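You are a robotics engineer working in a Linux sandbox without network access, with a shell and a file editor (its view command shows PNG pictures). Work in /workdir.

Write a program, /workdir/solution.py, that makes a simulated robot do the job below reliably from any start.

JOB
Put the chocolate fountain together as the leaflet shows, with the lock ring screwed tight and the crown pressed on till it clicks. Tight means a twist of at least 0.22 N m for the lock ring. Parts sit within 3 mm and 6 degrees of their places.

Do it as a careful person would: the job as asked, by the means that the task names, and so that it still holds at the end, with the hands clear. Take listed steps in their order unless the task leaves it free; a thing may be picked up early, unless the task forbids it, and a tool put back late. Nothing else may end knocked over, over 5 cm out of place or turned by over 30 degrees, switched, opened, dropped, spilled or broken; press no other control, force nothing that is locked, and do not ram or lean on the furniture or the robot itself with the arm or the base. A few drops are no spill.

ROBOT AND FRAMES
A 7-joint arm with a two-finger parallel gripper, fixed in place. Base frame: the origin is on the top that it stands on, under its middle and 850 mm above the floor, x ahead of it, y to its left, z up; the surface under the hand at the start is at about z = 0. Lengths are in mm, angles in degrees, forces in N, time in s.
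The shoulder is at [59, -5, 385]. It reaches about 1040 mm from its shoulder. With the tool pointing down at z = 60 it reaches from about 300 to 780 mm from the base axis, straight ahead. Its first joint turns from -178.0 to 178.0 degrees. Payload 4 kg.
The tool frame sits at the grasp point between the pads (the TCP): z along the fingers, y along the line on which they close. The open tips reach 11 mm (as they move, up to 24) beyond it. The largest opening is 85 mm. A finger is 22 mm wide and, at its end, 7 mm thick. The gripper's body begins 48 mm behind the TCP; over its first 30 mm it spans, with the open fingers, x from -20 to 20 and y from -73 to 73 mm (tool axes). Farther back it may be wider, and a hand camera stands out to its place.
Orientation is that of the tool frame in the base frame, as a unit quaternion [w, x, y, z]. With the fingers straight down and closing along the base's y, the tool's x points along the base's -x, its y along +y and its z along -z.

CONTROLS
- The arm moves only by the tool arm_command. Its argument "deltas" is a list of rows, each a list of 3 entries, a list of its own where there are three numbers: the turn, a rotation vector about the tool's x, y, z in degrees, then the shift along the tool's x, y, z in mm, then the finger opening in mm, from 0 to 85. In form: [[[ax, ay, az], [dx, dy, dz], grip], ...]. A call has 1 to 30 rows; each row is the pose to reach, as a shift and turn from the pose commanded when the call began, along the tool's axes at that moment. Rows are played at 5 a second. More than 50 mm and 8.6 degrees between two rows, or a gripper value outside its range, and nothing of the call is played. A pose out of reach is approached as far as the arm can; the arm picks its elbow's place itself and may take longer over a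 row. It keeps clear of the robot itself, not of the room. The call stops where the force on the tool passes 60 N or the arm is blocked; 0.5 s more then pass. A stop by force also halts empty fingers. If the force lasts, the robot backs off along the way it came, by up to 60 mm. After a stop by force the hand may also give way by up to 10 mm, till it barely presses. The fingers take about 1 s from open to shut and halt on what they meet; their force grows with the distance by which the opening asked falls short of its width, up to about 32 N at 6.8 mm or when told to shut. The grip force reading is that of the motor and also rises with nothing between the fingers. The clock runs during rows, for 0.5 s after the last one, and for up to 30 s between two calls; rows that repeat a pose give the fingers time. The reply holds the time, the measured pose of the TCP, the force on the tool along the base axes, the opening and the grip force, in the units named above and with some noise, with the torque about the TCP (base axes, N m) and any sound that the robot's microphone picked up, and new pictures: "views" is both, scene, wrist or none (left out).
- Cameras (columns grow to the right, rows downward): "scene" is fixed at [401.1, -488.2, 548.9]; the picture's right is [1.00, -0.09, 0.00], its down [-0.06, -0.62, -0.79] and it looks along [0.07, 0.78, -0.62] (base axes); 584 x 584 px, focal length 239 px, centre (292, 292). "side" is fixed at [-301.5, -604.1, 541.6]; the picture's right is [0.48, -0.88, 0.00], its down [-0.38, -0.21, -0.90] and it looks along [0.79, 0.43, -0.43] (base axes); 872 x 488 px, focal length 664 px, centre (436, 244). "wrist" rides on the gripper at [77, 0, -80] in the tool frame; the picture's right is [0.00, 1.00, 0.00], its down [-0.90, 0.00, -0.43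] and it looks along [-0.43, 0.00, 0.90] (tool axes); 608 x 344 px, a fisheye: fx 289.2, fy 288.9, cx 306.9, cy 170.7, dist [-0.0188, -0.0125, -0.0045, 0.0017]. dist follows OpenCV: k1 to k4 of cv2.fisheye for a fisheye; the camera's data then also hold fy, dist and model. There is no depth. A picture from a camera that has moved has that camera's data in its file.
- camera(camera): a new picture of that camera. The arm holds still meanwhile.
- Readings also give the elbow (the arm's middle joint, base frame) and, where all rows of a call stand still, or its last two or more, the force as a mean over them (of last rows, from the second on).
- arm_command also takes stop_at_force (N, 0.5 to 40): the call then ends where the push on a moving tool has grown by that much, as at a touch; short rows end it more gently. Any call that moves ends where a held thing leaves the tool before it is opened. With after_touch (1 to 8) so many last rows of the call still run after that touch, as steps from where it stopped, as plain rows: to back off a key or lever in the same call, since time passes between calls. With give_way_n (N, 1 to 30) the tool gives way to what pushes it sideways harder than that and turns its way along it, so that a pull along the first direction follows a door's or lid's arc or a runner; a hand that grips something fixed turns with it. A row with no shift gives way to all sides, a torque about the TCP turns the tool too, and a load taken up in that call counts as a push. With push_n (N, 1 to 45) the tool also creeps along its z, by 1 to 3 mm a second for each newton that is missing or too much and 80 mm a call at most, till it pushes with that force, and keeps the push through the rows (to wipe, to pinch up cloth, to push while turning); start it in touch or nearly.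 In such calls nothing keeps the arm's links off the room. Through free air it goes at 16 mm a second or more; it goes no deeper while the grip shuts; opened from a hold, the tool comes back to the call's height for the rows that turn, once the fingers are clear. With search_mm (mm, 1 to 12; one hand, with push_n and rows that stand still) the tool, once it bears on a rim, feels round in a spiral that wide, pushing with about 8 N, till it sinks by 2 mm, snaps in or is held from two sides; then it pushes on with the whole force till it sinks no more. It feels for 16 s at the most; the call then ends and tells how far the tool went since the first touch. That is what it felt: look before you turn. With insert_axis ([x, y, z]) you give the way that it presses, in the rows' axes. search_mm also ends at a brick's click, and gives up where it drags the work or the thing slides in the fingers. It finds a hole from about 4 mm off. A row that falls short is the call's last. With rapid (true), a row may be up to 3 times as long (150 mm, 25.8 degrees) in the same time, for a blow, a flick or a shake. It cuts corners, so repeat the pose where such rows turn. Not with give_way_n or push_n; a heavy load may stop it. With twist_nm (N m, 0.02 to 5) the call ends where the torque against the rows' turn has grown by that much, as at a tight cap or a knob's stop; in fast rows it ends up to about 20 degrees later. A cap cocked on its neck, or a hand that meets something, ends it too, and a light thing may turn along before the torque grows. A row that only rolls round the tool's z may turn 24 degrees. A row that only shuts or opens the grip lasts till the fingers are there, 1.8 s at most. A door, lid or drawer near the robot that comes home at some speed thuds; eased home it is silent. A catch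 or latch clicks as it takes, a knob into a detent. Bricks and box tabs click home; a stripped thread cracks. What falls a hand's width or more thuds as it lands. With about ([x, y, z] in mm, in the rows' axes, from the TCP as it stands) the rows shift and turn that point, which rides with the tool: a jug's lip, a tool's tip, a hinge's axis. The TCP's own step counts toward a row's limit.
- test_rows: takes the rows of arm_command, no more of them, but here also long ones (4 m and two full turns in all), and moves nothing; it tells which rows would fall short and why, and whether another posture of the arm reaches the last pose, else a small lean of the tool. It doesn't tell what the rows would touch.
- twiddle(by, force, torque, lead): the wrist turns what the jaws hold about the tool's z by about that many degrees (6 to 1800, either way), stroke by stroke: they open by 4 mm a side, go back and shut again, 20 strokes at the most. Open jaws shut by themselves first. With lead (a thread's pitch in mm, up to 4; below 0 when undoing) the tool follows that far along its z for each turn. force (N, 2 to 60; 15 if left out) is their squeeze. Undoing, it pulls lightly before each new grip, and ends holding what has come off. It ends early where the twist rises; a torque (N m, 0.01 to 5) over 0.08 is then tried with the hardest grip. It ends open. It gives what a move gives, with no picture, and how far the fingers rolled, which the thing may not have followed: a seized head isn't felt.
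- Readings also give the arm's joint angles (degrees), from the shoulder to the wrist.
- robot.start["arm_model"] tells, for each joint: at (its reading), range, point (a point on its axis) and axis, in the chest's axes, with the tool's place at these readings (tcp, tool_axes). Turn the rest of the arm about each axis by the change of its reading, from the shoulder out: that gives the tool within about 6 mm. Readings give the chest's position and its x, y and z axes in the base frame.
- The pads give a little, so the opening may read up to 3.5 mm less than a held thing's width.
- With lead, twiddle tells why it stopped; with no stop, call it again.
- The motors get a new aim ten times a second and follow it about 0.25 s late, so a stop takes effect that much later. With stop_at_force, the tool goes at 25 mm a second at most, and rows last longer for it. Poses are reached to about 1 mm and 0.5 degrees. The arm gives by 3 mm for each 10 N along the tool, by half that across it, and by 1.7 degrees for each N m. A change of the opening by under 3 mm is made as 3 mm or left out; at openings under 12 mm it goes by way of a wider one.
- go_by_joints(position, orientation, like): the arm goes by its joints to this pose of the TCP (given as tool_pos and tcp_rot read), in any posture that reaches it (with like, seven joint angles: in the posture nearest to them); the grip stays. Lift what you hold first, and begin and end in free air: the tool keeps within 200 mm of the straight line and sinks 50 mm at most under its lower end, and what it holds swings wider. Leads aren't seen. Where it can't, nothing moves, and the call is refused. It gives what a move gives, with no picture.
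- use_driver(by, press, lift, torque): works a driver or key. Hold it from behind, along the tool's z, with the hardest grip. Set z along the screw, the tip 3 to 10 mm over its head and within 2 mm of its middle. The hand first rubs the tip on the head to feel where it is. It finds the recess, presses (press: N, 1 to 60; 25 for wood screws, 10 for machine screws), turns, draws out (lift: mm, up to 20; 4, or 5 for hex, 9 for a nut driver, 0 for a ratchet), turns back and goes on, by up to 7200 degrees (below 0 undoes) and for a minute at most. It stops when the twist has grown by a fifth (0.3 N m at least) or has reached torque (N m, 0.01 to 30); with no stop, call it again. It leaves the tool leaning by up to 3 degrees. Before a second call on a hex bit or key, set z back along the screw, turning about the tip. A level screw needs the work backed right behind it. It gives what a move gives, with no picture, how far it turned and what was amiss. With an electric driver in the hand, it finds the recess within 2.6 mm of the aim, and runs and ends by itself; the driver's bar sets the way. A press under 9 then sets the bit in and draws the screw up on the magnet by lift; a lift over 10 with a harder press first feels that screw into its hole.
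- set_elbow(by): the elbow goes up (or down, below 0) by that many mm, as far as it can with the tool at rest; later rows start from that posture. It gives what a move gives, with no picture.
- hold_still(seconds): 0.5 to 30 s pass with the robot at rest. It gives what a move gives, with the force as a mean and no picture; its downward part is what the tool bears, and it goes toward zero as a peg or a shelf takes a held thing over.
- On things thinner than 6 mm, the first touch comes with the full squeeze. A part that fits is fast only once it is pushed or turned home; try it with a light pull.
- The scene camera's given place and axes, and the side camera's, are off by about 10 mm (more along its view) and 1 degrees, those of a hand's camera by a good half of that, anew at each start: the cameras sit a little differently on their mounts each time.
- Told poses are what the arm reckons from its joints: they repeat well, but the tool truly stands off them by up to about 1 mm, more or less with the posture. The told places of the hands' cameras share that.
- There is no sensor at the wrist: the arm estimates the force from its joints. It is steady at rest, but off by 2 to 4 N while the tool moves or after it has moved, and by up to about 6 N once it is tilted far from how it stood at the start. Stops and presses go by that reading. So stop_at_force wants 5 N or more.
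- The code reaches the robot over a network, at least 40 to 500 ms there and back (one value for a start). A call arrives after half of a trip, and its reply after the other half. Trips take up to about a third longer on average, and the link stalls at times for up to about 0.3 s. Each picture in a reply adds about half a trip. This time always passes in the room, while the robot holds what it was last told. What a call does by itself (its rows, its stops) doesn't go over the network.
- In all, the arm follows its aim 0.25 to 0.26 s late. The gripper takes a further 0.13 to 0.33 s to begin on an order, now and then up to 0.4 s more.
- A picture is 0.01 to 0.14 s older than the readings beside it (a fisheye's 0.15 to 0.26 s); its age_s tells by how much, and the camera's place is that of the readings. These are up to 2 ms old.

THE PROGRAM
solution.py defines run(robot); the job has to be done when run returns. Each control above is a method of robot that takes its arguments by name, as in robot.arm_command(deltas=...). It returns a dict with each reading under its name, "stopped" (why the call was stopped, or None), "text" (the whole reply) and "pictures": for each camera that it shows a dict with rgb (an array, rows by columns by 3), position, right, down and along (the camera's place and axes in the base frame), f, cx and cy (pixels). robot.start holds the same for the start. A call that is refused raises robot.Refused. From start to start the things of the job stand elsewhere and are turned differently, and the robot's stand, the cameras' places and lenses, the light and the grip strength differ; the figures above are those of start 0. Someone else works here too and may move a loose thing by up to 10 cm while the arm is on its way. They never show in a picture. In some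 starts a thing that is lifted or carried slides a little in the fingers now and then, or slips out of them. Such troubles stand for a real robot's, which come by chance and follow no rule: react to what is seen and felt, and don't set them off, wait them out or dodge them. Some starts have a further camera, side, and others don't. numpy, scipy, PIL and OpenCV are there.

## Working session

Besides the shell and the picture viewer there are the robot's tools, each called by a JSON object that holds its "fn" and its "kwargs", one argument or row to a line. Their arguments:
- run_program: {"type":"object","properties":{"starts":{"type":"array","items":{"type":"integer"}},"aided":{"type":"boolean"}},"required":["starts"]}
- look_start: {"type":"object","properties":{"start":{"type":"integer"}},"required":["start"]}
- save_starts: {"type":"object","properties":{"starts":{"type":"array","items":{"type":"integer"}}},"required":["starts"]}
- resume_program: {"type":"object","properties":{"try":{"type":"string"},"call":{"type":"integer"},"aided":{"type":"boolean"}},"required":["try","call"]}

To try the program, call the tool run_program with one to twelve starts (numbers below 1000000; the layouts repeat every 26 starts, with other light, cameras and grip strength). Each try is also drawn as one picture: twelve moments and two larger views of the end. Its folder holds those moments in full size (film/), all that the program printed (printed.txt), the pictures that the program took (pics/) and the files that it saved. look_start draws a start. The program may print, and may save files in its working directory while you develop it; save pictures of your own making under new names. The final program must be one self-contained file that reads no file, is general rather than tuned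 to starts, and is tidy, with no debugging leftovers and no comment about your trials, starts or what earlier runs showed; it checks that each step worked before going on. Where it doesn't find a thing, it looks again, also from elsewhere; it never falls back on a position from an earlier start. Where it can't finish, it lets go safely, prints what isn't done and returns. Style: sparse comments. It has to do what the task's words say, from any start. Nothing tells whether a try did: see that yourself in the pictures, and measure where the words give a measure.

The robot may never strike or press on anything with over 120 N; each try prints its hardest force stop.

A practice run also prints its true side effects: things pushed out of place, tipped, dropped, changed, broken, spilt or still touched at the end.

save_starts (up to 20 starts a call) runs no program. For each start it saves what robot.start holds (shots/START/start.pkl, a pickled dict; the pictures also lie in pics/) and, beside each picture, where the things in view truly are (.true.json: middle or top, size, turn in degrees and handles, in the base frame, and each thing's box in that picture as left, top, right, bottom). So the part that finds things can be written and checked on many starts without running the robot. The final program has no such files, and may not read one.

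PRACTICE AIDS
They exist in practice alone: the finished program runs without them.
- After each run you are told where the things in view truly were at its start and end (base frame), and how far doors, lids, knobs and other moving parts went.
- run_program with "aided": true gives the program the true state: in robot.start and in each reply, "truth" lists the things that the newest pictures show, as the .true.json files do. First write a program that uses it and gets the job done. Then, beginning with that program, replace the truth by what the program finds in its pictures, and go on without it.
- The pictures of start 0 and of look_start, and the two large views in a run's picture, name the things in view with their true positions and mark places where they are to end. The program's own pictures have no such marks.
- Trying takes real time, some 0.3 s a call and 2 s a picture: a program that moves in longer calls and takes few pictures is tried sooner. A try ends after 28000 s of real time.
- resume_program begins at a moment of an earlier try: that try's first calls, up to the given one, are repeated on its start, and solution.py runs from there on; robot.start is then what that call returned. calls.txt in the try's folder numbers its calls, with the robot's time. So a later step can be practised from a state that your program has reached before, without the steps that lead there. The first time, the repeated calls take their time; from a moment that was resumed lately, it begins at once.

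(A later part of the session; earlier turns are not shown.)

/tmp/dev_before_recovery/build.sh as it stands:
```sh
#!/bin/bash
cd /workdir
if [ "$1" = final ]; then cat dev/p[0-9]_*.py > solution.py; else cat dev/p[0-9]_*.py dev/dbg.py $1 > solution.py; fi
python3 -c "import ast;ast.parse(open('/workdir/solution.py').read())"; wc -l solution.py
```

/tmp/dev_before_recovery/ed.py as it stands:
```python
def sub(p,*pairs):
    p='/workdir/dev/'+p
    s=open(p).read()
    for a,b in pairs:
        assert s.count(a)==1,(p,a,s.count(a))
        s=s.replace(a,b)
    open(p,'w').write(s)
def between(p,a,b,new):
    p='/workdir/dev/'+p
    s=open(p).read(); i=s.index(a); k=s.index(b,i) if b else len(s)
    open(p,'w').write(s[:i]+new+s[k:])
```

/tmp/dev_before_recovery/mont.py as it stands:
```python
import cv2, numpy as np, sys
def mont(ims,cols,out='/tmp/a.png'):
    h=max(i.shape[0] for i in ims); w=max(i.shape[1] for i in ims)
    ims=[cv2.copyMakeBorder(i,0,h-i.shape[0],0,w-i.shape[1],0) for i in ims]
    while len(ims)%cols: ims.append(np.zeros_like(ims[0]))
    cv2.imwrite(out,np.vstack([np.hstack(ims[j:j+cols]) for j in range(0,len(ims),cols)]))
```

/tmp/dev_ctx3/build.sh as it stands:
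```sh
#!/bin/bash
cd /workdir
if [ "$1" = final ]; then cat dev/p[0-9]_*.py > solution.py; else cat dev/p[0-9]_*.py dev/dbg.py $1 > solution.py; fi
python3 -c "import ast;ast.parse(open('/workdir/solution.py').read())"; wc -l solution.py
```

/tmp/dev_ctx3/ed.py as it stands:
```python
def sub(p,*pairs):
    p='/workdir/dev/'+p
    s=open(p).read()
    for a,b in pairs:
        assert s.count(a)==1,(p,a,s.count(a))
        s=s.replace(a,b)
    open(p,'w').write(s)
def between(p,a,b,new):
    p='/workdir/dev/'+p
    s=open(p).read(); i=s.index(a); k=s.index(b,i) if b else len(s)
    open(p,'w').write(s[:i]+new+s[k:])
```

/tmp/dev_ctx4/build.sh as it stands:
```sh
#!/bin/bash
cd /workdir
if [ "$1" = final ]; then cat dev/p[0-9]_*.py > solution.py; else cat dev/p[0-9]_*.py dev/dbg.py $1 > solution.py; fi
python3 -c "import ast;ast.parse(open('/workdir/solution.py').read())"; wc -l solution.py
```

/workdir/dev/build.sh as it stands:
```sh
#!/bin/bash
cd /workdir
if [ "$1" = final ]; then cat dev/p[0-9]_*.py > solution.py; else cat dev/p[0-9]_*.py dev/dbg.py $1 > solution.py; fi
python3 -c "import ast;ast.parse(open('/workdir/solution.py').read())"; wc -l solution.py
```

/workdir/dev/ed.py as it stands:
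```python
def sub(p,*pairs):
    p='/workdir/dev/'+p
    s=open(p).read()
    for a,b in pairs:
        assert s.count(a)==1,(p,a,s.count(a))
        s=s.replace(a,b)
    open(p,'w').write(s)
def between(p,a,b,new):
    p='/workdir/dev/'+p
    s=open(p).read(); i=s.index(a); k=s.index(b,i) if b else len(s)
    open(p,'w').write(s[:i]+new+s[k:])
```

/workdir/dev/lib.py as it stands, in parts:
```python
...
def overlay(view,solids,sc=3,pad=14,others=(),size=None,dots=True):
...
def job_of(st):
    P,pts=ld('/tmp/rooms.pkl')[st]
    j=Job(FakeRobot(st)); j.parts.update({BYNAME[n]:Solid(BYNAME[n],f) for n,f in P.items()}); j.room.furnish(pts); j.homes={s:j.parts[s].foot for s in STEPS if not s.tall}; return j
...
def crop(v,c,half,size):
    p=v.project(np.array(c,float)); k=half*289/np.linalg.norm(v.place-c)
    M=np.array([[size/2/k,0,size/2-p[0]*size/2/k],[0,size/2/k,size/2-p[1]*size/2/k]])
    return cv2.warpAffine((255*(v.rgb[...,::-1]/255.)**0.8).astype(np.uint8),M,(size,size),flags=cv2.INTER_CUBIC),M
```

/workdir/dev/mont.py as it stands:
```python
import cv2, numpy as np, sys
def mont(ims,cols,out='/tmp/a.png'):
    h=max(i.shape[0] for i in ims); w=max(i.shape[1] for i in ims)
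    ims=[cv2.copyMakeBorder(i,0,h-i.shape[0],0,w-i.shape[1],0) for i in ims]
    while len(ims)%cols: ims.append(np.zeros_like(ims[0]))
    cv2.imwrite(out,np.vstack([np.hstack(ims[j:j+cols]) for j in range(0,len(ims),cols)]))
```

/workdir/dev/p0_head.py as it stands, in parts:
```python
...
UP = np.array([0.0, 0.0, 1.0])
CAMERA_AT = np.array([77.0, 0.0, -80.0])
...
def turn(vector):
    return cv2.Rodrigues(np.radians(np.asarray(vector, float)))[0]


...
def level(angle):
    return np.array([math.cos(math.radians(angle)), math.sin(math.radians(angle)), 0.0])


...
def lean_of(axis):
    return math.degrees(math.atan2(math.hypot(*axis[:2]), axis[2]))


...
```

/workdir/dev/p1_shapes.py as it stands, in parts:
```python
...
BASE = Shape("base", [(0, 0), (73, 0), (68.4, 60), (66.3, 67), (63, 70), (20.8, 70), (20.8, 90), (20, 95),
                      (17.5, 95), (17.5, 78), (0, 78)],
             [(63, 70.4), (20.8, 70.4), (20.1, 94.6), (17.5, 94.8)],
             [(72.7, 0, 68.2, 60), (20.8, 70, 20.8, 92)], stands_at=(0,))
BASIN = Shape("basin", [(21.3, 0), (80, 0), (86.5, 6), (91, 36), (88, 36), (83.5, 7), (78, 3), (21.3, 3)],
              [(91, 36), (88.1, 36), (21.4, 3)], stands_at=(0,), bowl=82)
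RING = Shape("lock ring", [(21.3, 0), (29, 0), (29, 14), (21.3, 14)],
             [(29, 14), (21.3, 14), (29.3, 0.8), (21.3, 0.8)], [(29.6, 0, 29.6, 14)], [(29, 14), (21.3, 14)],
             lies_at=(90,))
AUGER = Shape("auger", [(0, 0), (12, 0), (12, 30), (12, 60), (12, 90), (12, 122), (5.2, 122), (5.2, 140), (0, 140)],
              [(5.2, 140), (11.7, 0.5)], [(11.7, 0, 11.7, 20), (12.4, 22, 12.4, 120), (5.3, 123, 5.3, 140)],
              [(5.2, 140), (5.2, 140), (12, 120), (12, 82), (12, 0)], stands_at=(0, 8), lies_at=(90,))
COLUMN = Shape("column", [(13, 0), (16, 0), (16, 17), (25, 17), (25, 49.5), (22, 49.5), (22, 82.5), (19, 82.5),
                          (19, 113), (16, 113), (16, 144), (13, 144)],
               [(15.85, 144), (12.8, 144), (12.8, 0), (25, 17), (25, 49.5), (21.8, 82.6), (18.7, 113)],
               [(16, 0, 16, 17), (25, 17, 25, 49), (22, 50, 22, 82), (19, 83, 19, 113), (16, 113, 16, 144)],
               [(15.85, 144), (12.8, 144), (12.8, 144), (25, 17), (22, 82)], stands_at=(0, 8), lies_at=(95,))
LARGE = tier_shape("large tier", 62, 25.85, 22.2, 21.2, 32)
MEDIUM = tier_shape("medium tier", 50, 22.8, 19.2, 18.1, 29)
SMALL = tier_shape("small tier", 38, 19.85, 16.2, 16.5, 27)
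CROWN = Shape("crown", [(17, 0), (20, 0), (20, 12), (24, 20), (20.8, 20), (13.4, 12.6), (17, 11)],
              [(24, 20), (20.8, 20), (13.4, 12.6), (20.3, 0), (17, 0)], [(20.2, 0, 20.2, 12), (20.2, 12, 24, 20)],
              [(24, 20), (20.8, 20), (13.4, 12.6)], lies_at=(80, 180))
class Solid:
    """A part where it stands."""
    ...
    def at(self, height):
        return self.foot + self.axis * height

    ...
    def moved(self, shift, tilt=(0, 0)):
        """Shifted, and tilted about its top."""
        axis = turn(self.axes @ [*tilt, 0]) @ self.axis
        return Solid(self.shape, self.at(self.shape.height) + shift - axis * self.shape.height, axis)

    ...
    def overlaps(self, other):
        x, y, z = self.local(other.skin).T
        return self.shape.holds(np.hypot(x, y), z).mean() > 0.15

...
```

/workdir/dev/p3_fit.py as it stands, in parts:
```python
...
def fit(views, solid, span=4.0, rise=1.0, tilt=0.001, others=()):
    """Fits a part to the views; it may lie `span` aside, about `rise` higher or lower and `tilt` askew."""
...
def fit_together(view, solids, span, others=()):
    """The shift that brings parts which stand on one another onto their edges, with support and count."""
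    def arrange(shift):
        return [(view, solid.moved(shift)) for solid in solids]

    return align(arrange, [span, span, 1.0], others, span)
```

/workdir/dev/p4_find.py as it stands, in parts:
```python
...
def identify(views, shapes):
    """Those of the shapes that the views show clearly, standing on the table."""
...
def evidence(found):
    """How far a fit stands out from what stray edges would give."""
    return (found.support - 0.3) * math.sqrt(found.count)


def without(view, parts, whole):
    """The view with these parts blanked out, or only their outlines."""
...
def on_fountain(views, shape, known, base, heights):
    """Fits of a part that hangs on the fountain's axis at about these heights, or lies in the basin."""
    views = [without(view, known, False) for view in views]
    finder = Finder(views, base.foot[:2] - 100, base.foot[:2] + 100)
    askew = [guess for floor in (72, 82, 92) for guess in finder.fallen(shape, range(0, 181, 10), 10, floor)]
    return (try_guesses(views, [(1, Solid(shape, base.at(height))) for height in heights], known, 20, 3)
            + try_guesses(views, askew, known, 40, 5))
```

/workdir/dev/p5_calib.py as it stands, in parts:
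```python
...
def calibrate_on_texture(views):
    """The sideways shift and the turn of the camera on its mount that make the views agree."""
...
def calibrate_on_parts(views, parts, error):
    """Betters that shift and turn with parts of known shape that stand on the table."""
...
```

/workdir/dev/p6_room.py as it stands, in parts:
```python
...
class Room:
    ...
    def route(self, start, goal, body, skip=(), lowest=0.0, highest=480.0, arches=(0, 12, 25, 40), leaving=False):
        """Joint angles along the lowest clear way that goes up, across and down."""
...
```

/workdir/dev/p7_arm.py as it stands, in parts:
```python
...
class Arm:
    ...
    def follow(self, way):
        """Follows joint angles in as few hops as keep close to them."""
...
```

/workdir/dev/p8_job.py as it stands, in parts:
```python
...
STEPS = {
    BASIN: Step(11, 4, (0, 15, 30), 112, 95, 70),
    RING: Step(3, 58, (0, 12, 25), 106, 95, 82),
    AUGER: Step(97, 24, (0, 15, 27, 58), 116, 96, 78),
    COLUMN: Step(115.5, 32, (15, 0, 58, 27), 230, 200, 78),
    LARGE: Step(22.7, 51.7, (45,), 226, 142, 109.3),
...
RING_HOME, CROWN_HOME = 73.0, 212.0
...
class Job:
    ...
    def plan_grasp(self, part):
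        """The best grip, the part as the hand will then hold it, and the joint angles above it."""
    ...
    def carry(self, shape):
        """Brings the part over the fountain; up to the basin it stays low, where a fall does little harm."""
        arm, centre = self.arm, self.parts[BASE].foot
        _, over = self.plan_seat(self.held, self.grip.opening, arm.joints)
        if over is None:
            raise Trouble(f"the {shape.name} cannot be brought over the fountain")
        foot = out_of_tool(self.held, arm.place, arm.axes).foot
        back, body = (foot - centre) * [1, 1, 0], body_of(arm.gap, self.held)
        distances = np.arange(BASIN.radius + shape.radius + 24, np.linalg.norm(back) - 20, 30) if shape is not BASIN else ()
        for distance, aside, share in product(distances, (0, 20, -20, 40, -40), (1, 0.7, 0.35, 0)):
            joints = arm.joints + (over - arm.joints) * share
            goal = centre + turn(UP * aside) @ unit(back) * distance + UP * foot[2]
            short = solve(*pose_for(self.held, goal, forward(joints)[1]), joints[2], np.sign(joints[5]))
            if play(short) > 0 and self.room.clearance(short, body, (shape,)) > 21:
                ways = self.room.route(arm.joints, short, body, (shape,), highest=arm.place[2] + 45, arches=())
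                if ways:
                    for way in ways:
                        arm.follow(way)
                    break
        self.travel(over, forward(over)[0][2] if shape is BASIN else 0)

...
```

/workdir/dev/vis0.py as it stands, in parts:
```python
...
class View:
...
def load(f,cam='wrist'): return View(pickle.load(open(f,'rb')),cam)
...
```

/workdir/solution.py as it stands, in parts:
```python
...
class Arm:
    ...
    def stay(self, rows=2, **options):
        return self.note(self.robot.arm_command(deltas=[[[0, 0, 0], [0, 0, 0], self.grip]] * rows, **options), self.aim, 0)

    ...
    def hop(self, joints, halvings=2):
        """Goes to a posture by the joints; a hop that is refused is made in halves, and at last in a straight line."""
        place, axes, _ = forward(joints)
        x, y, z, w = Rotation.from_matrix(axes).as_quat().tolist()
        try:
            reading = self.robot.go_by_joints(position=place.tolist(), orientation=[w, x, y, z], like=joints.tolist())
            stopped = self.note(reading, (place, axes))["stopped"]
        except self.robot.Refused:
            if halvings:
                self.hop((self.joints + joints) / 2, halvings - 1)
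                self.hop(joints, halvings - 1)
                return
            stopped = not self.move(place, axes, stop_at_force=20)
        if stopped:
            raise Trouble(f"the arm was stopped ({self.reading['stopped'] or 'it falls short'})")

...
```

```bash
cd /workdir; python3 - <<'E'
exec(open('/workdir/dev/ed.py').read())
sub('p8_job.py',("""                if ways:
                    for way in ways:
                        arm.follow(way)
                    break
""","""                if ways and self.room.route(short, over, body, (shape,)):
                    for way in ways:
                        arm.follow(way)
                    break
"""))
E
time OMP_NUM_THREADS=1 OPENBLAS_NUM_THREADS=1 timeout 570 python3 /tmp/plan5.py 100 8 | cut -c1-330
```

```text
3 1 [lock ring plan: the lock ring cannot be reached [617.  25.] rel [   5. -131.]]
10 1 lock ring spare
3 2 [lock ring plan: the lock ring cannot be reached [615.  18.] rel [   3. -138.]]
7 2 [lock ring plan: the lock ring cannot be reached [ 319. -100.] rel [-116.  116.]]
7 3 crown spare
1 4 [crown plan: the crown cannot be reached [728.  66.] rel [287. 287.]]
real	9m30.013s
user	0m0.433s
sys	0m0.092s
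```

```bash
cd /workdir; pkill -f plan5.py; dev/build.sh final; cp solution.py dev/final_v3.py.keep; diff dev/final_v2.py.keep solution.py
```

```text
1550 solution.py
1320c1320
<                 if ways:
---
>                 if ways and self.room.route(short, over, body, (shape,)):
```

{"fn": "run_program", "kwargs": {
  "starts": [3140,3141,3142,3143,3144,3122,3123,3132,3133,3120,3127,3129],
  "aided": false
}}

```text
start 3140: the program ran to its end; ended at 666 s after 318 calls; force stops 0; side effects: none; picture: runs/043_start3140/film.png
truly, at the start (base frame, mm): fountain base middle [390.0, -194.0, 48.0], turned 88.0 degrees; fountain basin middle [193.0, -229.0, 18.0], turned 1.0 degrees; fountain auger middle [50.0, -263.0, 78.0], turned 0.0 degrees; fountain column middle [50.0, -173.0, 80.0], turned 0.0 degrees; large fountain tier middle [577.0, -185.0, 18.0], turned -13.0 degrees; medium fountain tier middle [736.0, -267.0, 17.0], turned 96.0 degrees; small fountain tier middle [655.0, -44.0, 15.0], turned 101.0 degrees; lock ring middle [399.0, -38.0, 7.0], turned -125.0 degrees; fountain crown middle [744.0, -139.0, 12.0], turned -45.0 degrees; fountain leaflet middle [442.0, 127.0, 133.0], turned -2.0 degrees
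truly, at the end (base frame, mm): fountain base middle [390.0, -195.0, 48.0], turned 83.0 degrees; fountain basin middle [386.0, -195.0, 88.0], turned -4.0 degrees; fountain auger middle [387.0, -194.0, 148.0], turned 100.0 degrees; fountain column middle [386.0, -195.0, 150.0], turned 79.0 degrees; large fountain tier middle [387.0, -195.0, 126.0], turned -53.0 degrees; medium fountain tier middle [386.0, -195.0, 160.0], turned 136.0 degrees; small fountain tier middle [387.0, -195.0, 191.0], turned 82.0 degrees; lock ring middle [386.0, -194.0, 80.0], turned -143.0 degrees; fountain crown middle [386.0, -195.0, 222.0], turned -65.0 degrees; fountain leaflet middle [442.0, 127.0, 133.0], turned -2.0 degrees
The fountain is put together.

start 3141: the program ran to its end; ended at 643 s after 320 calls; force stops 0; side effects: none; picture: runs/043_start3141/film.png
truly, at the start (base frame, mm): fountain base middle [436.0, -208.0, 48.0], turned 3.0 degrees; fountain basin middle [240.0, -219.0, 18.0], turned 3.0 degrees; fountain auger middle [100.0, -263.0, 78.0], turned 0.0 degrees; fountain column middle [100.0, -173.0, 80.0], turned 0.0 degrees; large fountain tier middle [606.0, -237.0, 18.0], turned 3.0 degrees; medium fountain tier middle [810.0, -253.0, 17.0], turned 166.0 degrees; small fountain tier middle [708.0, -128.0, 16.0], turned -2.0 degrees; lock ring middle [629.0, -25.0, 7.0], turned -33.0 degrees; fountain crown middle [774.0, -25.0, 10.0], turned -85.0 degrees; fountain leaflet middle [344.0, 108.0, 133.0], turned 5.0 degrees
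truly, at the end (base frame, mm): fountain base middle [435.0, -209.0, 48.0], turned -5.0 degrees; fountain basin middle [436.0, -205.0, 88.0], turned -7.0 degrees; fountain auger middle [436.0, -205.0, 148.0], turned 100.0 degrees; fountain column middle [436.0, -205.0, 150.0], turned 81.0 degrees; large fountain tier middle [437.0, -204.0, 126.0], turned -16.0 degrees; medium fountain tier middle [436.0, -205.0, 160.0], turned 106.0 degrees; small fountain tier middle [436.0, -204.0, 191.0], turned -42.0 degrees; lock ring middle [436.0, -205.0, 80.0], turned -52.0 degrees; fountain crown middle [436.0, -205.0, 222.0], turned -105.0 degrees; fountain leaflet middle [344.0, 108.0, 133.0], turned 5.0 degrees
The fountain is put together.

start 3142: the simulator could not run this start; take another

start 3143: the program ran to its end; ended at 779 s after 345 calls; force stops 0; side effects: none; picture: runs/043_start3143/film.png
truly, at the start (base frame, mm): fountain base middle [557.0, 193.0, 48.0], turned 99.0 degrees; fountain basin middle [759.0, 192.0, 18.0], turned 175.0 degrees; fountain auger middle [900.0, 263.0, 78.0], turned 180.0 degrees; fountain column middle [900.0, 173.0, 80.0], turned 180.0 degrees; large fountain tier middle [380.0, 229.0, 18.0], turned -180.0 degrees; medium fountain tier middle [233.0, 283.0, 17.0], turned 162.0 degrees; small fountain tier middle [397.0, 63.0, 15.0], turned -61.0 degrees; lock ring middle [605.0, 56.0, 7.0], turned 70.0 degrees; fountain crown middle [368.0, -74.0, 10.0], turned 156.0 degrees
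truly, at the end (base frame, mm): fountain base middle [557.0, 193.0, 48.0], turned 96.0 degrees; fountain basin middle [554.0, 192.0, 88.0], turned 152.0 degrees; fountain auger middle [553.0, 193.0, 148.0], turned 140.0 degrees; fountain column middle [553.0, 193.0, 150.0], turned -117.0 degrees; large fountain tier middle [552.0, 193.0, 126.0], turned -159.0 degrees; medium fountain tier middle [553.0, 193.0, 160.0], turned 82.0 degrees; small fountain tier middle [552.0, 193.0, 191.0], turned 2.0 degrees; lock ring middle [553.0, 192.0, 80.0], turned 58.0 degrees; fountain crown middle [553.0, 193.0, 222.0], turned -18.0 degrees; fountain leaflet middle [681.0, -111.0, 133.0], turned 176.0 degrees
The fountain is put together.

start 3144: the program ran to its end; ended at 831 s after 357 calls; force stops 0; side effects: none; picture: runs/043_start3144/film.png
truly, at the start (base frame, mm): fountain base middle [383.0, -192.0, 48.0], turned 1.0 degrees; fountain basin middle [197.0, -185.0, 18.0], turned 0.0 degrees; fountain auger middle [50.0, -263.0, 78.0], turned 0.0 degrees; fountain column middle [50.0, -173.0, 80.0], turned 0.0 degrees; large fountain tier middle [550.0, -245.0, 18.0], turned -1.0 degrees; medium fountain tier middle [733.0, -243.0, 17.0], turned -18.0 degrees; small fountain tier middle [641.0, -119.0, 16.0], turned -83.0 degrees; lock ring middle [538.0, -127.0, 9.0], turned 84.0 degrees; fountain crown middle [736.0, -121.0, 12.0], turned 0.0 degrees; cake pillar middle [-23.0, -213.0, 70.0], turned 0.0 degrees
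truly, at the end (base frame, mm): fountain base middle [383.0, -192.0, 48.0], turned -3.0 degrees; fountain basin middle [383.0, -189.0, 88.0], turned -23.0 degrees; fountain auger middle [383.0, -188.0, 148.0], turned 104.0 degrees; fountain column middle [384.0, -188.0, 150.0], turned 81.0 degrees; large fountain tier middle [384.0, -188.0, 126.0], turned -20.0 degrees; medium fountain tier middle [384.0, -188.0, 160.0], turned -75.0 degrees; small fountain tier middle [383.0, -189.0, 191.0], turned -66.0 degrees; lock ring middle [383.0, -188.0, 80.0], turned 29.0 degrees; fountain crown middle [384.0, -188.0, 222.0], turned -20.0 degrees; fountain leaflet middle [433.0, 75.0, 133.0], turned 3.0 degrees
Once more, as the medium tier is not in the hand.
The fountain is put together.

start 3122: the program ran to its end; ended at 715 s after 327 calls; force stops 0; side effects: none; picture: runs/043_start3122/film.png
truly, at the start (base frame, mm): fountain base middle [618.0, 23.0, 48.0], turned -177.0 degrees; fountain basin middle [805.0, 69.0, 18.0], turned -178.0 degrees; fountain auger middle [950.0, 113.0, 78.0], turned 180.0 degrees; fountain column middle [759.0, -97.0, 72.0], turned 1.0 degrees; large fountain tier middle [438.0, 83.0, 18.0], turned 180.0 degrees; medium fountain tier middle [277.0, 118.0, 17.0], turned 27.0 degrees; small fountain tier middle [327.0, -148.0, 14.0], turned -73.0 degrees; lock ring middle [454.0, -28.0, 9.0], turned -94.0 degrees; fountain crown middle [376.0, -24.0, 12.0], turned 88.0 degrees; fountain leaflet middle [695.0, -251.0, 133.0], turned 177.0 degrees
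truly, at the end (base frame, mm): fountain base middle [618.0, 23.0, 48.0], turned -177.0 degrees; fountain basin middle [619.0, 19.0, 88.0], turned 162.0 degrees; fountain auger middle [618.0, 19.0, 148.0], turned -141.0 degrees; fountain column middle [619.0, 19.0, 150.0], turned 1.0 degrees; large fountain tier middle [618.0, 20.0, 126.0], turned -161.0 degrees; medium fountain tier middle [619.0, 19.0, 160.0], turned 27.0 degrees; small fountain tier middle [619.0, 19.0, 191.0], turned -12.0 degrees; lock ring middle [618.0, 19.0, 80.0], turned 176.0 degrees; fountain crown middle [619.0, 19.0, 222.0], turned 167.0 degrees; fountain leaflet middle [695.0, -251.0, 133.0], turned 177.0 degrees
The fountain is put together.

start 3123: the program ran to its end; ended at 937 s after 397 calls; force stops 0; side effects: none; picture: runs/043_start3123/film.png
truly, at the start (base frame, mm): fountain base middle [612.0, 160.0, 48.0], turned -178.0 degrees; fountain basin middle [799.0, 175.0, 18.0], turned -178.0 degrees; fountain auger middle [950.0, 213.0, 78.0], turned 180.0 degrees; fountain column middle [667.0, -14.0, 72.0], turned 140.0 degrees; large fountain tier middle [444.0, 202.0, 18.0], turned -105.0 degrees; medium fountain tier middle [299.0, 199.0, 17.0], turned 179.0 degrees; small fountain tier middle [423.0, -15.0, 15.0], turned -1.0 degrees; lock ring middle [547.0, 19.0, 7.0], turned 115.0 degrees; fountain crown middle [311.0, 83.0, 12.0], turned 57.0 degrees
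truly, at the end (base frame, mm): fountain base middle [613.0, 160.0, 48.0], turned -178.0 degrees; fountain basin middle [613.0, 156.0, 88.0], turned 158.0 degrees; fountain auger middle [613.0, 156.0, 148.0], turned -119.0 degrees; fountain column middle [613.0, 156.0, 150.0], turned 155.0 degrees; large fountain tier middle [612.0, 157.0, 126.0], turned -84.0 degrees; medium fountain tier middle [613.0, 157.0, 160.0], turned 128.0 degrees; small fountain tier middle [551.0, 147.0, 98.0], turned 126.0 degrees; lock ring middle [613.0, 156.0, 80.0], turned 126.0 degrees; fountain crown middle [311.0, 83.0, 12.0], turned 57.0 degrees; fountain leaflet middle [608.0, -169.0, 133.0], turned -180.0 degrees
Once more, as the arm was stopped (the held thing left the tool; the commanded pose is now the measured one).
Once more, as the arm was stopped (the held thing left the tool; the commanded pose is now the measured one).
Stopped, as the small tier cannot be found. Not done: put on the small tier, put on the crown, press the crown on.

start 3132: the program ran to its end; ended at 788 s after 326 calls; force stops 0; side effects: none; picture: runs/043_start3132/film.png
truly, at the start (base frame, mm): fountain base middle [604.0, 83.0, 48.0], turned -179.0 degrees; fountain basin middle [808.0, -40.0, 18.0], turned 178.0 degrees; fountain auger middle [950.0, 113.0, 78.0], turned 180.0 degrees; fountain column middle [629.0, -74.0, 72.0], turned 96.0 degrees; large fountain tier middle [433.0, 73.0, 18.0], turned 176.0 degrees; medium fountain tier middle [288.0, 113.0, 17.0], turned -82.0 degrees; small fountain tier middle [399.0, -207.0, 14.0], turned -155.0 degrees; lock ring middle [493.0, -58.0, 9.0], turned -176.0 degrees; fountain crown middle [286.0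, -125.0, 10.0], turned 136.0 degrees
truly, at the end (base frame, mm): fountain base middle [605.0, 83.0, 48.0], turned 175.0 degrees; fountain basin middle [604.0, 80.0, 88.0], turned 150.0 degrees; fountain auger middle [604.0, 79.0, 148.0], turned -120.0 degrees; fountain column middle [605.0, 79.0, 150.0], turned 116.0 degrees; large fountain tier middle [604.0, 79.0, 126.0], turned 136.0 degrees; medium fountain tier middle [605.0, 79.0, 160.0], turned -42.0 degrees; small fountain tier middle [605.0, 79.0, 191.0], turned -73.0 degrees; lock ring middle [604.0, 79.0, 80.0], turned -112.0 degrees; fountain crown middle [605.0, 79.0, 222.0], turned -124.0 degrees
The fountain is put together.

start 3133: the program ran to its end; ended at 919 s after 389 calls; force stops 0; side effects: none; picture: runs/043_start3133/film.png
truly, at the start (base frame, mm): fountain base middle [596.0, 204.0, 48.0], turned -178.0 degrees; fountain basin middle [789.0, 71.0, 18.0], turned -177.0 degrees; fountain auger middle [950.0, 213.0, 78.0], turned 180.0 degrees; fountain column middle [950.0, 123.0, 80.0], turned 180.0 degrees; large fountain tier middle [442.0, 193.0, 18.0], turned 180.0 degrees; medium fountain tier middle [262.0, 239.0, 16.0], turned 139.0 degrees; small fountain tier middle [309.0, 84.0, 16.0], turned -107.0 degrees; lock ring middle [509.0, 62.0, 9.0], turned 11.0 degrees; fountain crown middle [366.0, -8.0, 10.0], turned -171.0 degrees; fountain leaflet middle [550.0, -160.0, 133.0], turned -180.0 degrees
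truly, at the end (base frame, mm): fountain base middle [596.0, 204.0, 48.0], turned -180.0 degrees; fountain basin middle [597.0, 200.0, 88.0], turned -134.0 degrees; fountain auger middle [596.0, 200.0, 148.0], turned 149.0 degrees; fountain column middle [596.0, 199.0, 150.0], turned -121.0 degrees; large fountain tier middle [597.0, 199.0, 126.0], turned -160.0 degrees; medium fountain tier middle [597.0, 200.0, 160.0], turned 60.0 degrees; small fountain tier middle [597.0, 199.0, 191.0], turned -61.0 degrees; lock ring middle [596.0, 200.0, 80.0], turned -1.0 degrees; fountain crown middle [596.0, 199.0, 222.0], turned -47.0 degrees
Once more, as the small tier is not where it was.
The fountain is put together.

start 3120: the program ran to its end; ended at 653 s after 323 calls; force stops 0; side effects: none; picture: runs/043_start3120/film.png
truly, at the start (base frame, mm): fountain base middle [436.0, -216.0, 48.0], turned -3.0 degrees; fountain basin middle [244.0, -194.0, 18.0], turned 3.0 degrees; fountain auger middle [100.0, -263.0, 78.0], turned 0.0 degrees; fountain column middle [100.0, -173.0, 80.0], turned 0.0 degrees; large fountain tier middle [623.0, -203.0, 18.0], turned 5.0 degrees; medium fountain tier middle [796.0, -299.0, 16.0], turned 49.0 degrees; small fountain tier middle [712.0, 51.0, 14.0], turned 169.0 degrees; lock ring middle [533.0, -74.0, 8.0], turned -160.0 degrees; fountain crown middle [767.0, -184.0, 12.0], turned -83.0 degrees; cake pillar middle [27.0, -213.0, 70.0], turned 0.0 degrees; fountain leaflet middle [392.0, 107.0, 133.0], turned 0.0 degrees
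truly, at the end (base frame, mm): fountain base middle [435.0, -215.0, 48.0], turned -8.0 degrees; fountain basin middle [436.0, -212.0, 88.0], turned -22.0 degrees; fountain auger middle [436.0, -212.0, 148.0], turned 100.0 degrees; fountain column middle [436.0, -212.0, 150.0], turned 80.0 degrees; large fountain tier middle [436.0, -211.0, 126.0], turned -35.0 degrees; medium fountain tier middle [436.0, -211.0, 160.0], turned -10.0 degrees; small fountain tier middle [436.0, -212.0, 191.0], turned 167.0 degrees; lock ring middle [436.0, -211.0, 80.0], turned 147.0 degrees; fountain crown middle [436.0, -212.0, 222.0], turned -104.0 degrees; fountain leaflet middle [392.0, 107.0, 133.0], turned 0.0 degrees
The fountain is put together.

start 3127: the program ran to its end; ended at 825 s after 374 calls; force stops 0; side effects: none; picture: runs/043_start3127/film.png
truly, at the start (base frame, mm): fountain base middle [437.0, -222.0, 48.0], turned 5.0 degrees; fountain basin middle [240.0, -206.0, 18.0], turned -1.0 degrees; fountain auger middle [100.0, -263.0, 78.0], turned 0.0 degrees; fountain column middle [305.0, -40.0, 72.0], turned -1.0 degrees; large fountain tier middle [627.0, -218.0, 18.0], turned 18.0 degrees; medium fountain tier middle [781.0, -173.0, 17.0], turned 80.0 degrees; small fountain tier middle [778.0, -19.0, 14.0], turned 85.0 degrees; lock ring middle [399.0, -57.0, 7.0], turned -86.0 degrees; fountain crown middle [688.0, 6.0, 10.0], turned 10.0 degrees
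truly, at the end (base frame, mm): fountain base middle [437.0, -222.0, 48.0], turned 5.0 degrees; fountain basin middle [436.0, -219.0, 88.0], turned -22.0 degrees; fountain auger middle [437.0, -218.0, 148.0], turned 100.0 degrees; fountain column middle [437.0, -217.0, 150.0], turned -80.0 degrees; large fountain tier middle [437.0, -218.0, 126.0], turned -23.0 degrees; medium fountain tier middle [437.0, -218.0, 160.0], turned 20.0 degrees; small fountain tier middle [436.0, -218.0, 191.0], turned 98.0 degrees; lock ring middle [436.0, -218.0, 80.0], turned -95.0 degrees; fountain crown middle [437.0, -217.0, 222.0], turned -29.0 degrees; fountain leaflet middle [419.0, 110.0, 133.0], turned -2.0 degrees
Once more, as the large tier is not in the hand.
The fountain is put together.

start 3129: the program ran to its end; ended at 646 s after 324 calls; force stops 0; side effects: none; picture: runs/043_start3129/film.png
truly, at the start (base frame, mm): fountain base middle [441.0, -176.0, 48.0], turned -173.0 degrees; fountain basin middle [234.0, -214.0, 18.0], turned 0.0 degrees; fountain auger middle [100.0, -263.0, 78.0], turned 0.0 degrees; fountain column middle [100.0, -173.0, 80.0], turned 0.0 degrees; large fountain tier middle [612.0, -233.0, 18.0], turned 0.0 degrees; medium fountain tier middle [742.0, -238.0, 17.0], turned 1.0 degrees; small fountain tier middle [751.0, -14.0, 14.0], turned 129.0 degrees; lock ring middle [583.0, -122.0, 9.0], turned 93.0 degrees; fountain crown middle [765.0, -123.0, 12.0], turned -129.0 degrees
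truly, at the end (base frame, mm): fountain base middle [441.0, -175.0, 48.0], turned -179.0 degrees; fountain basin middle [441.0, -180.0, 88.0], turned -7.0 degrees; fountain auger middle [441.0, -179.0, 148.0], turned 96.0 degrees; fountain column middle [442.0, -179.0, 150.0], turned 61.0 degrees; large fountain tier middle [442.0, -179.0, 126.0], turned -20.0 degrees; medium fountain tier middle [442.0, -179.0, 160.0], turned 40.0 degrees; small fountain tier middle [441.0, -179.0, 191.0], turned 149.0 degrees; lock ring middle [441.0, -179.0, 80.0], turned 58.0 degrees; fountain crown middle [442.0, -179.0, 222.0], turned -149.0 degrees; fountain leaflet middle [386.0, 71.0, 133.0], turned -1.0 degrees
The fountain is put together.
```

```bash
cd /workdir; cmp solution.py dev/final_v3.py.keep && echo clean; ls runs/043_start3123/pics | grep png | tail -26 | tr '\n' ' '; tail -95 runs/043_start3123/calls.txt | awk '{printf "%s ", $0; if (NR%10==0) print ""}' | sed 's/arm_command/A/g; s/go_by_joints/G/g; s/ s / /g; s/\.[0-9] / /g'; cat runs/043_start3123/pics/$(ls runs/043_start3123/pics | grep json | tail -1) | head -c 700
```

```text
clean
320_wrist.png 331_wrist.png 334_wrist.png 344_wrist.png 351_wrist.png 354_wrist.png 368_wrist.png 371_wrist.png 376_wrist.png 379_wrist.png 385_wrist.png 393_wrist.png 396_wrist.png 399_wrist.png 402_wrist.png 405_wrist.png 408_wrist.png 412_wrist.png 415_wrist.png 419_wrist.png 422_wrist.png 425_wrist.png 430_wrist.png 434_wrist.png 438_wrist.png 443_wrist.png 303 701 G 304 704 G 305 707 G 306 709 G 307 710 G 308 712 A 309 713 A 310 716 A 311 716 A 312 719 A 
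313 720 A 314 721 A 315 723 A 316 725 G 317 726 G 318 728 G 319 729 G 320 731 G 321 733 A 322 735 A 
323 737 A 324 739 G 325 740 A 326 744 G 327 746 G 328 747 A 329 749 G 330 752 G 331 754 G 332 755 A 
333 759 G 334 762 G 335 763 A 336 764 G 337 768 G 338 772 G 339 774 G 340 775 G 341 776 A 342 804 G 
343 806 G 344 807 G 345 809 G 346 811 G 347 812 G 348 813 A 349 815 G 350 816 G 351 817 A 352 819 G 
353 820 G 354 821 A 355 823 G 356 824 G 357 825 A 358 827 G 359 828 G 360 829 A 361 831 G 362 833 G 
363 834 A 364 835 G 365 837 G 366 840 G 367 840 A 368 843 G 369 844 G 370 845 A 371 847 G 372 848 G 
373 848 A 374 850 G 375 851 G 376 853 A 377 855 G 378 856 G 379 856 A 380 889 G 381 890 G 382 893 G 
383 893 A 384 896 G 385 898 G 386 900 G 387 901 A 388 903 G 389 907 G 390 910 G 391 911 A 392 915 G 
393 919 G 394 922 G 395 923 G 396 924 A 397 936 A {"position": [493.8, -219.5, 371.0], "right": [-0.931, 0.0672, -0.3589], "down": [-0.0726, 0.9294, 0.3621], "along": [0.3579, 0.3631, -0.8602], "f": 289.2, "cx": 306.9, "cy": 170.7, "fy": 288.9, "dist": [-0.0188, -0.0125, -0.0045, 0.0017], "model": "fisheye", "age_s": 0.24}
```

View /workdir/runs/043_start3123/film.png

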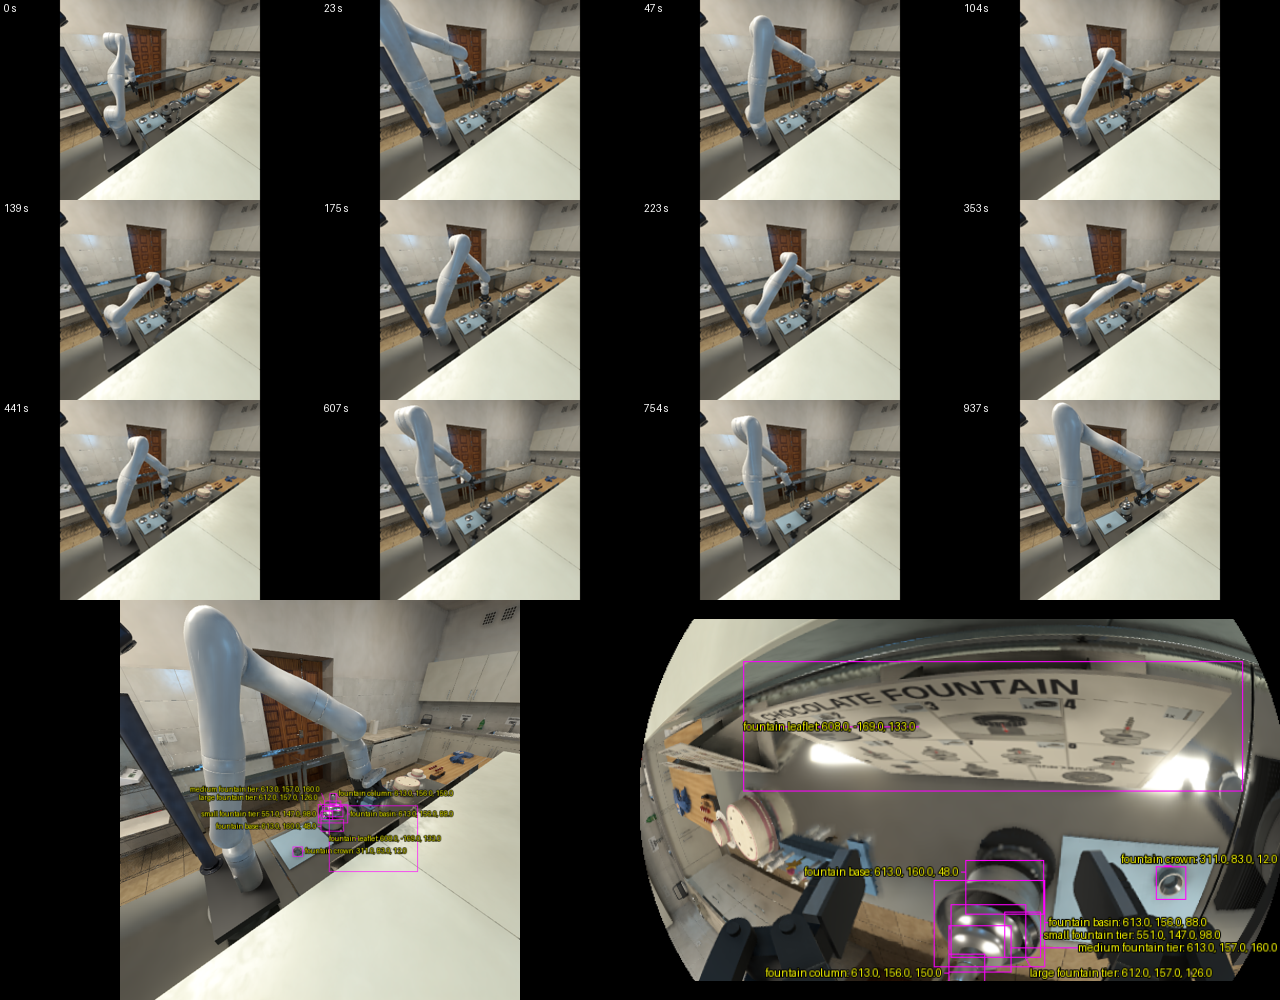

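```bash
cd /workdir; cat > /tmp/v3123.py <<'E'
exec(open('/workdir/dev/lib.py').read())
import json
def view_of(f,error=np.zeros(6)):
    J=json.load(open(f)); pic=dict(J); pic['rgb']=cv2.imread(f.replace('.json','.png'))[...,::-1].copy()
    R=np.array([J['right'],J['down'],J['along']]).T
    C=np.array([[0,1,0],[-0.902,0,-0.431],[-0.431,0,0.902]]).T
    u,_,vt=np.linalg.svd(R@C.T); A=u@vt; P=np.array(J['position'])-A@CAMERA_AT
    x,y,z,w=Rotation.from_matrix(A).as_quat()
    return View(dict(pictures=dict(wrist=pic),tool_pos=P,tcp_rot=[w,x,y,z],finger_gap=85),error)
F=sorted(glob.glob('/workdir/runs/043_start3123/pics/*_wrist.json'))
if __name__=='__main__':
    V=[view_of(f) for f in F[-20:]]
    ims=[crop(v,[575,150,105],85,320)[0] for v in V[:5]+V[8:15]]
    cv2.imwrite('/tmp/m.png',np.vstack([np.hstack(ims[i:i+4]) for i in (0,4,8)]))
    print([f[-14:-11] for f in F[-20:]])
E
python3 /tmp/v3123.py
```

```text
['368', '371', '376', '379', '385', '393', '396', '399', '402', '405', '408', '412', '415', '419', '422', '425', '430', '434', '438', '443']
```

View /tmp/m.png

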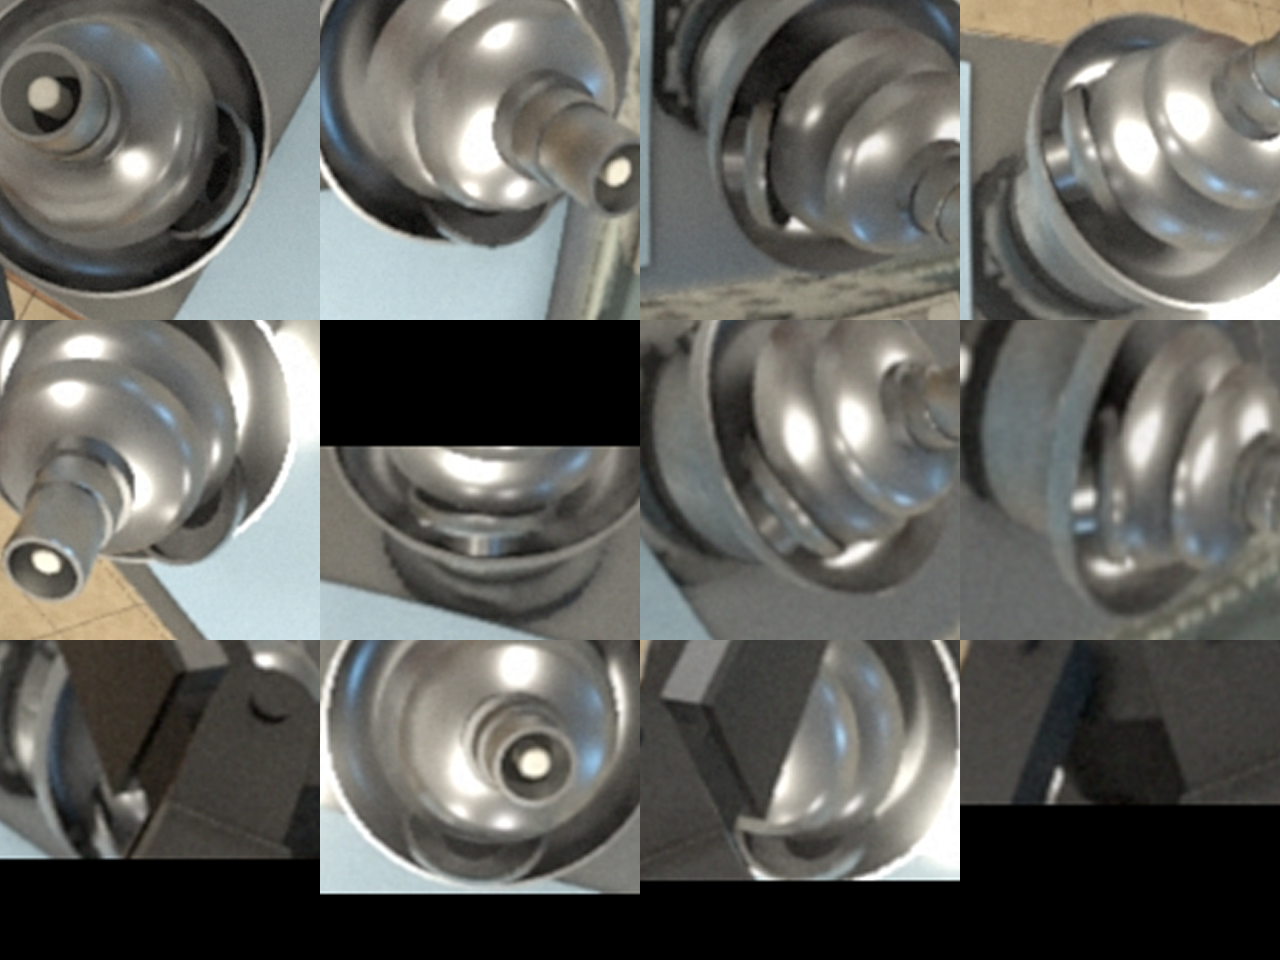

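```bash
cd /workdir; cat > /tmp/w3123.py <<'E'
exec(open('/tmp/v3123.py').read().split("if __name__")[0])
S=[view_of(f) for f in F[1:12]]
err=calibrate_on_texture(S); found=identify(S,[BASE,BASIN,RING,LARGE,MEDIUM,SMALL,CROWN]); err=calibrate_on_parts(S,list(found.values()),err); print(err)
V=[view_of(f,err) for f in F[-20:]]
base=Solid(BASE,[613,156.3,0]); stack=[base]+[Solid(s,base.at(RING_HOME if s is RING else STEPS[s].seat)) for s in (BASIN,RING,AUGER,COLUMN,LARGE,MEDIUM)]
sh,sup,n=fit_together(V[0],stack,5); print(sh,sup,n); stack=[s.moved(sh) for s in stack]; base=stack[0]
t=time.time()
fits=on_fountain(V[:5],SMALL,stack,base,np.arange(177.8,250,9))
for f in sorted(fits,key=evidence,reverse=True)[:5]: print(round(evidence(f),1),round(f.support,2),f.count,f.solid.middle,f.solid.axis,round(lean_of(f.solid.axis)))
W=[without(v,stack,False) for v in V[:5]]; R=[]
for lean in range(100,171,10):
  for h in range(170,211,10):
    ax=turn(level(h+90)*lean)@UP; f=fit(W,Solid(SMALL,np.array([551,147,98])-ax*13.5,ax),4,3,4,stack); R.append(f)
R.sort(key=evidence,reverse=True)
for f in R[:4]: print('seeded',round(evidence(f),1),round(f.support,2),f.count,f.solid.middle,f.solid.axis,round(lean_of(f.solid.axis)),f.solid.bottom,[s.shape.name for s in stack if s.overlaps(f.solid)])
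cv2.imwrite('/tmp/m.png',np.hstack([cv2.resize(overlay(v,[R[0].solid],others=stack,size=250,pad=20),(250,250)) for v in V[:5]]))
j=job_of(3); j.parts.clear(); j.parts.update({s.shape:s for s in stack}); j.built=[s.shape for s in stack]; j.parts[SMALL]=R[0].solid
try: print(j.plan_grasp(R[0].solid))
except Trouble as e: print(e)
pickle.dump((R[0].solid.foot,R[0].solid.axis,base.foot,err),open('/tmp/w.pkl','wb'))
E
python3 /tmp/w3123.py
```

```text
[-0.94  4.16  2.53 -0.05 -0.52 -0.41]
[-0.83  1.5  -0.12] 0.5782519095195413 724
0.3 0.32 302 [549.29 163.7  108.2 ] [ 0.98 -0.02 -0.19] 101
0.2 0.31 339 [543.81 141.37 108.66] [-0.93 -0.34  0.13] 82
0.1 0.31 314 [554.81 143.53 120.68] [-1.    0.05 -0.01] 91
-0.2 0.29 377 [547.37 148.62 115.16] [-0.99 -0.02  0.12] 83
-0.4 0.27 283 [550.54 133.42 111.91] [-0.78 -0.62  0.09] 85
seeded 4.8 0.56 336 [550.19 148.12  99.66] [-0.77 -0.17 -0.61] 128 75.8337781196658 []
seeded 4.7 0.56 339 [550.41 148.12  99.41] [-0.77 -0.17 -0.62] 128 75.59747858361463 []
seeded 4.7 0.56 332 [550.22 147.64  99.64] [-0.77 -0.2  -0.61] 127 75.75247849305961 []
seeded 4.7 0.56 329 [550.48 147.79  99.59] [-0.76 -0.19 -0.62] 128 75.74092231311315 []
the small tier cannot be reached
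```

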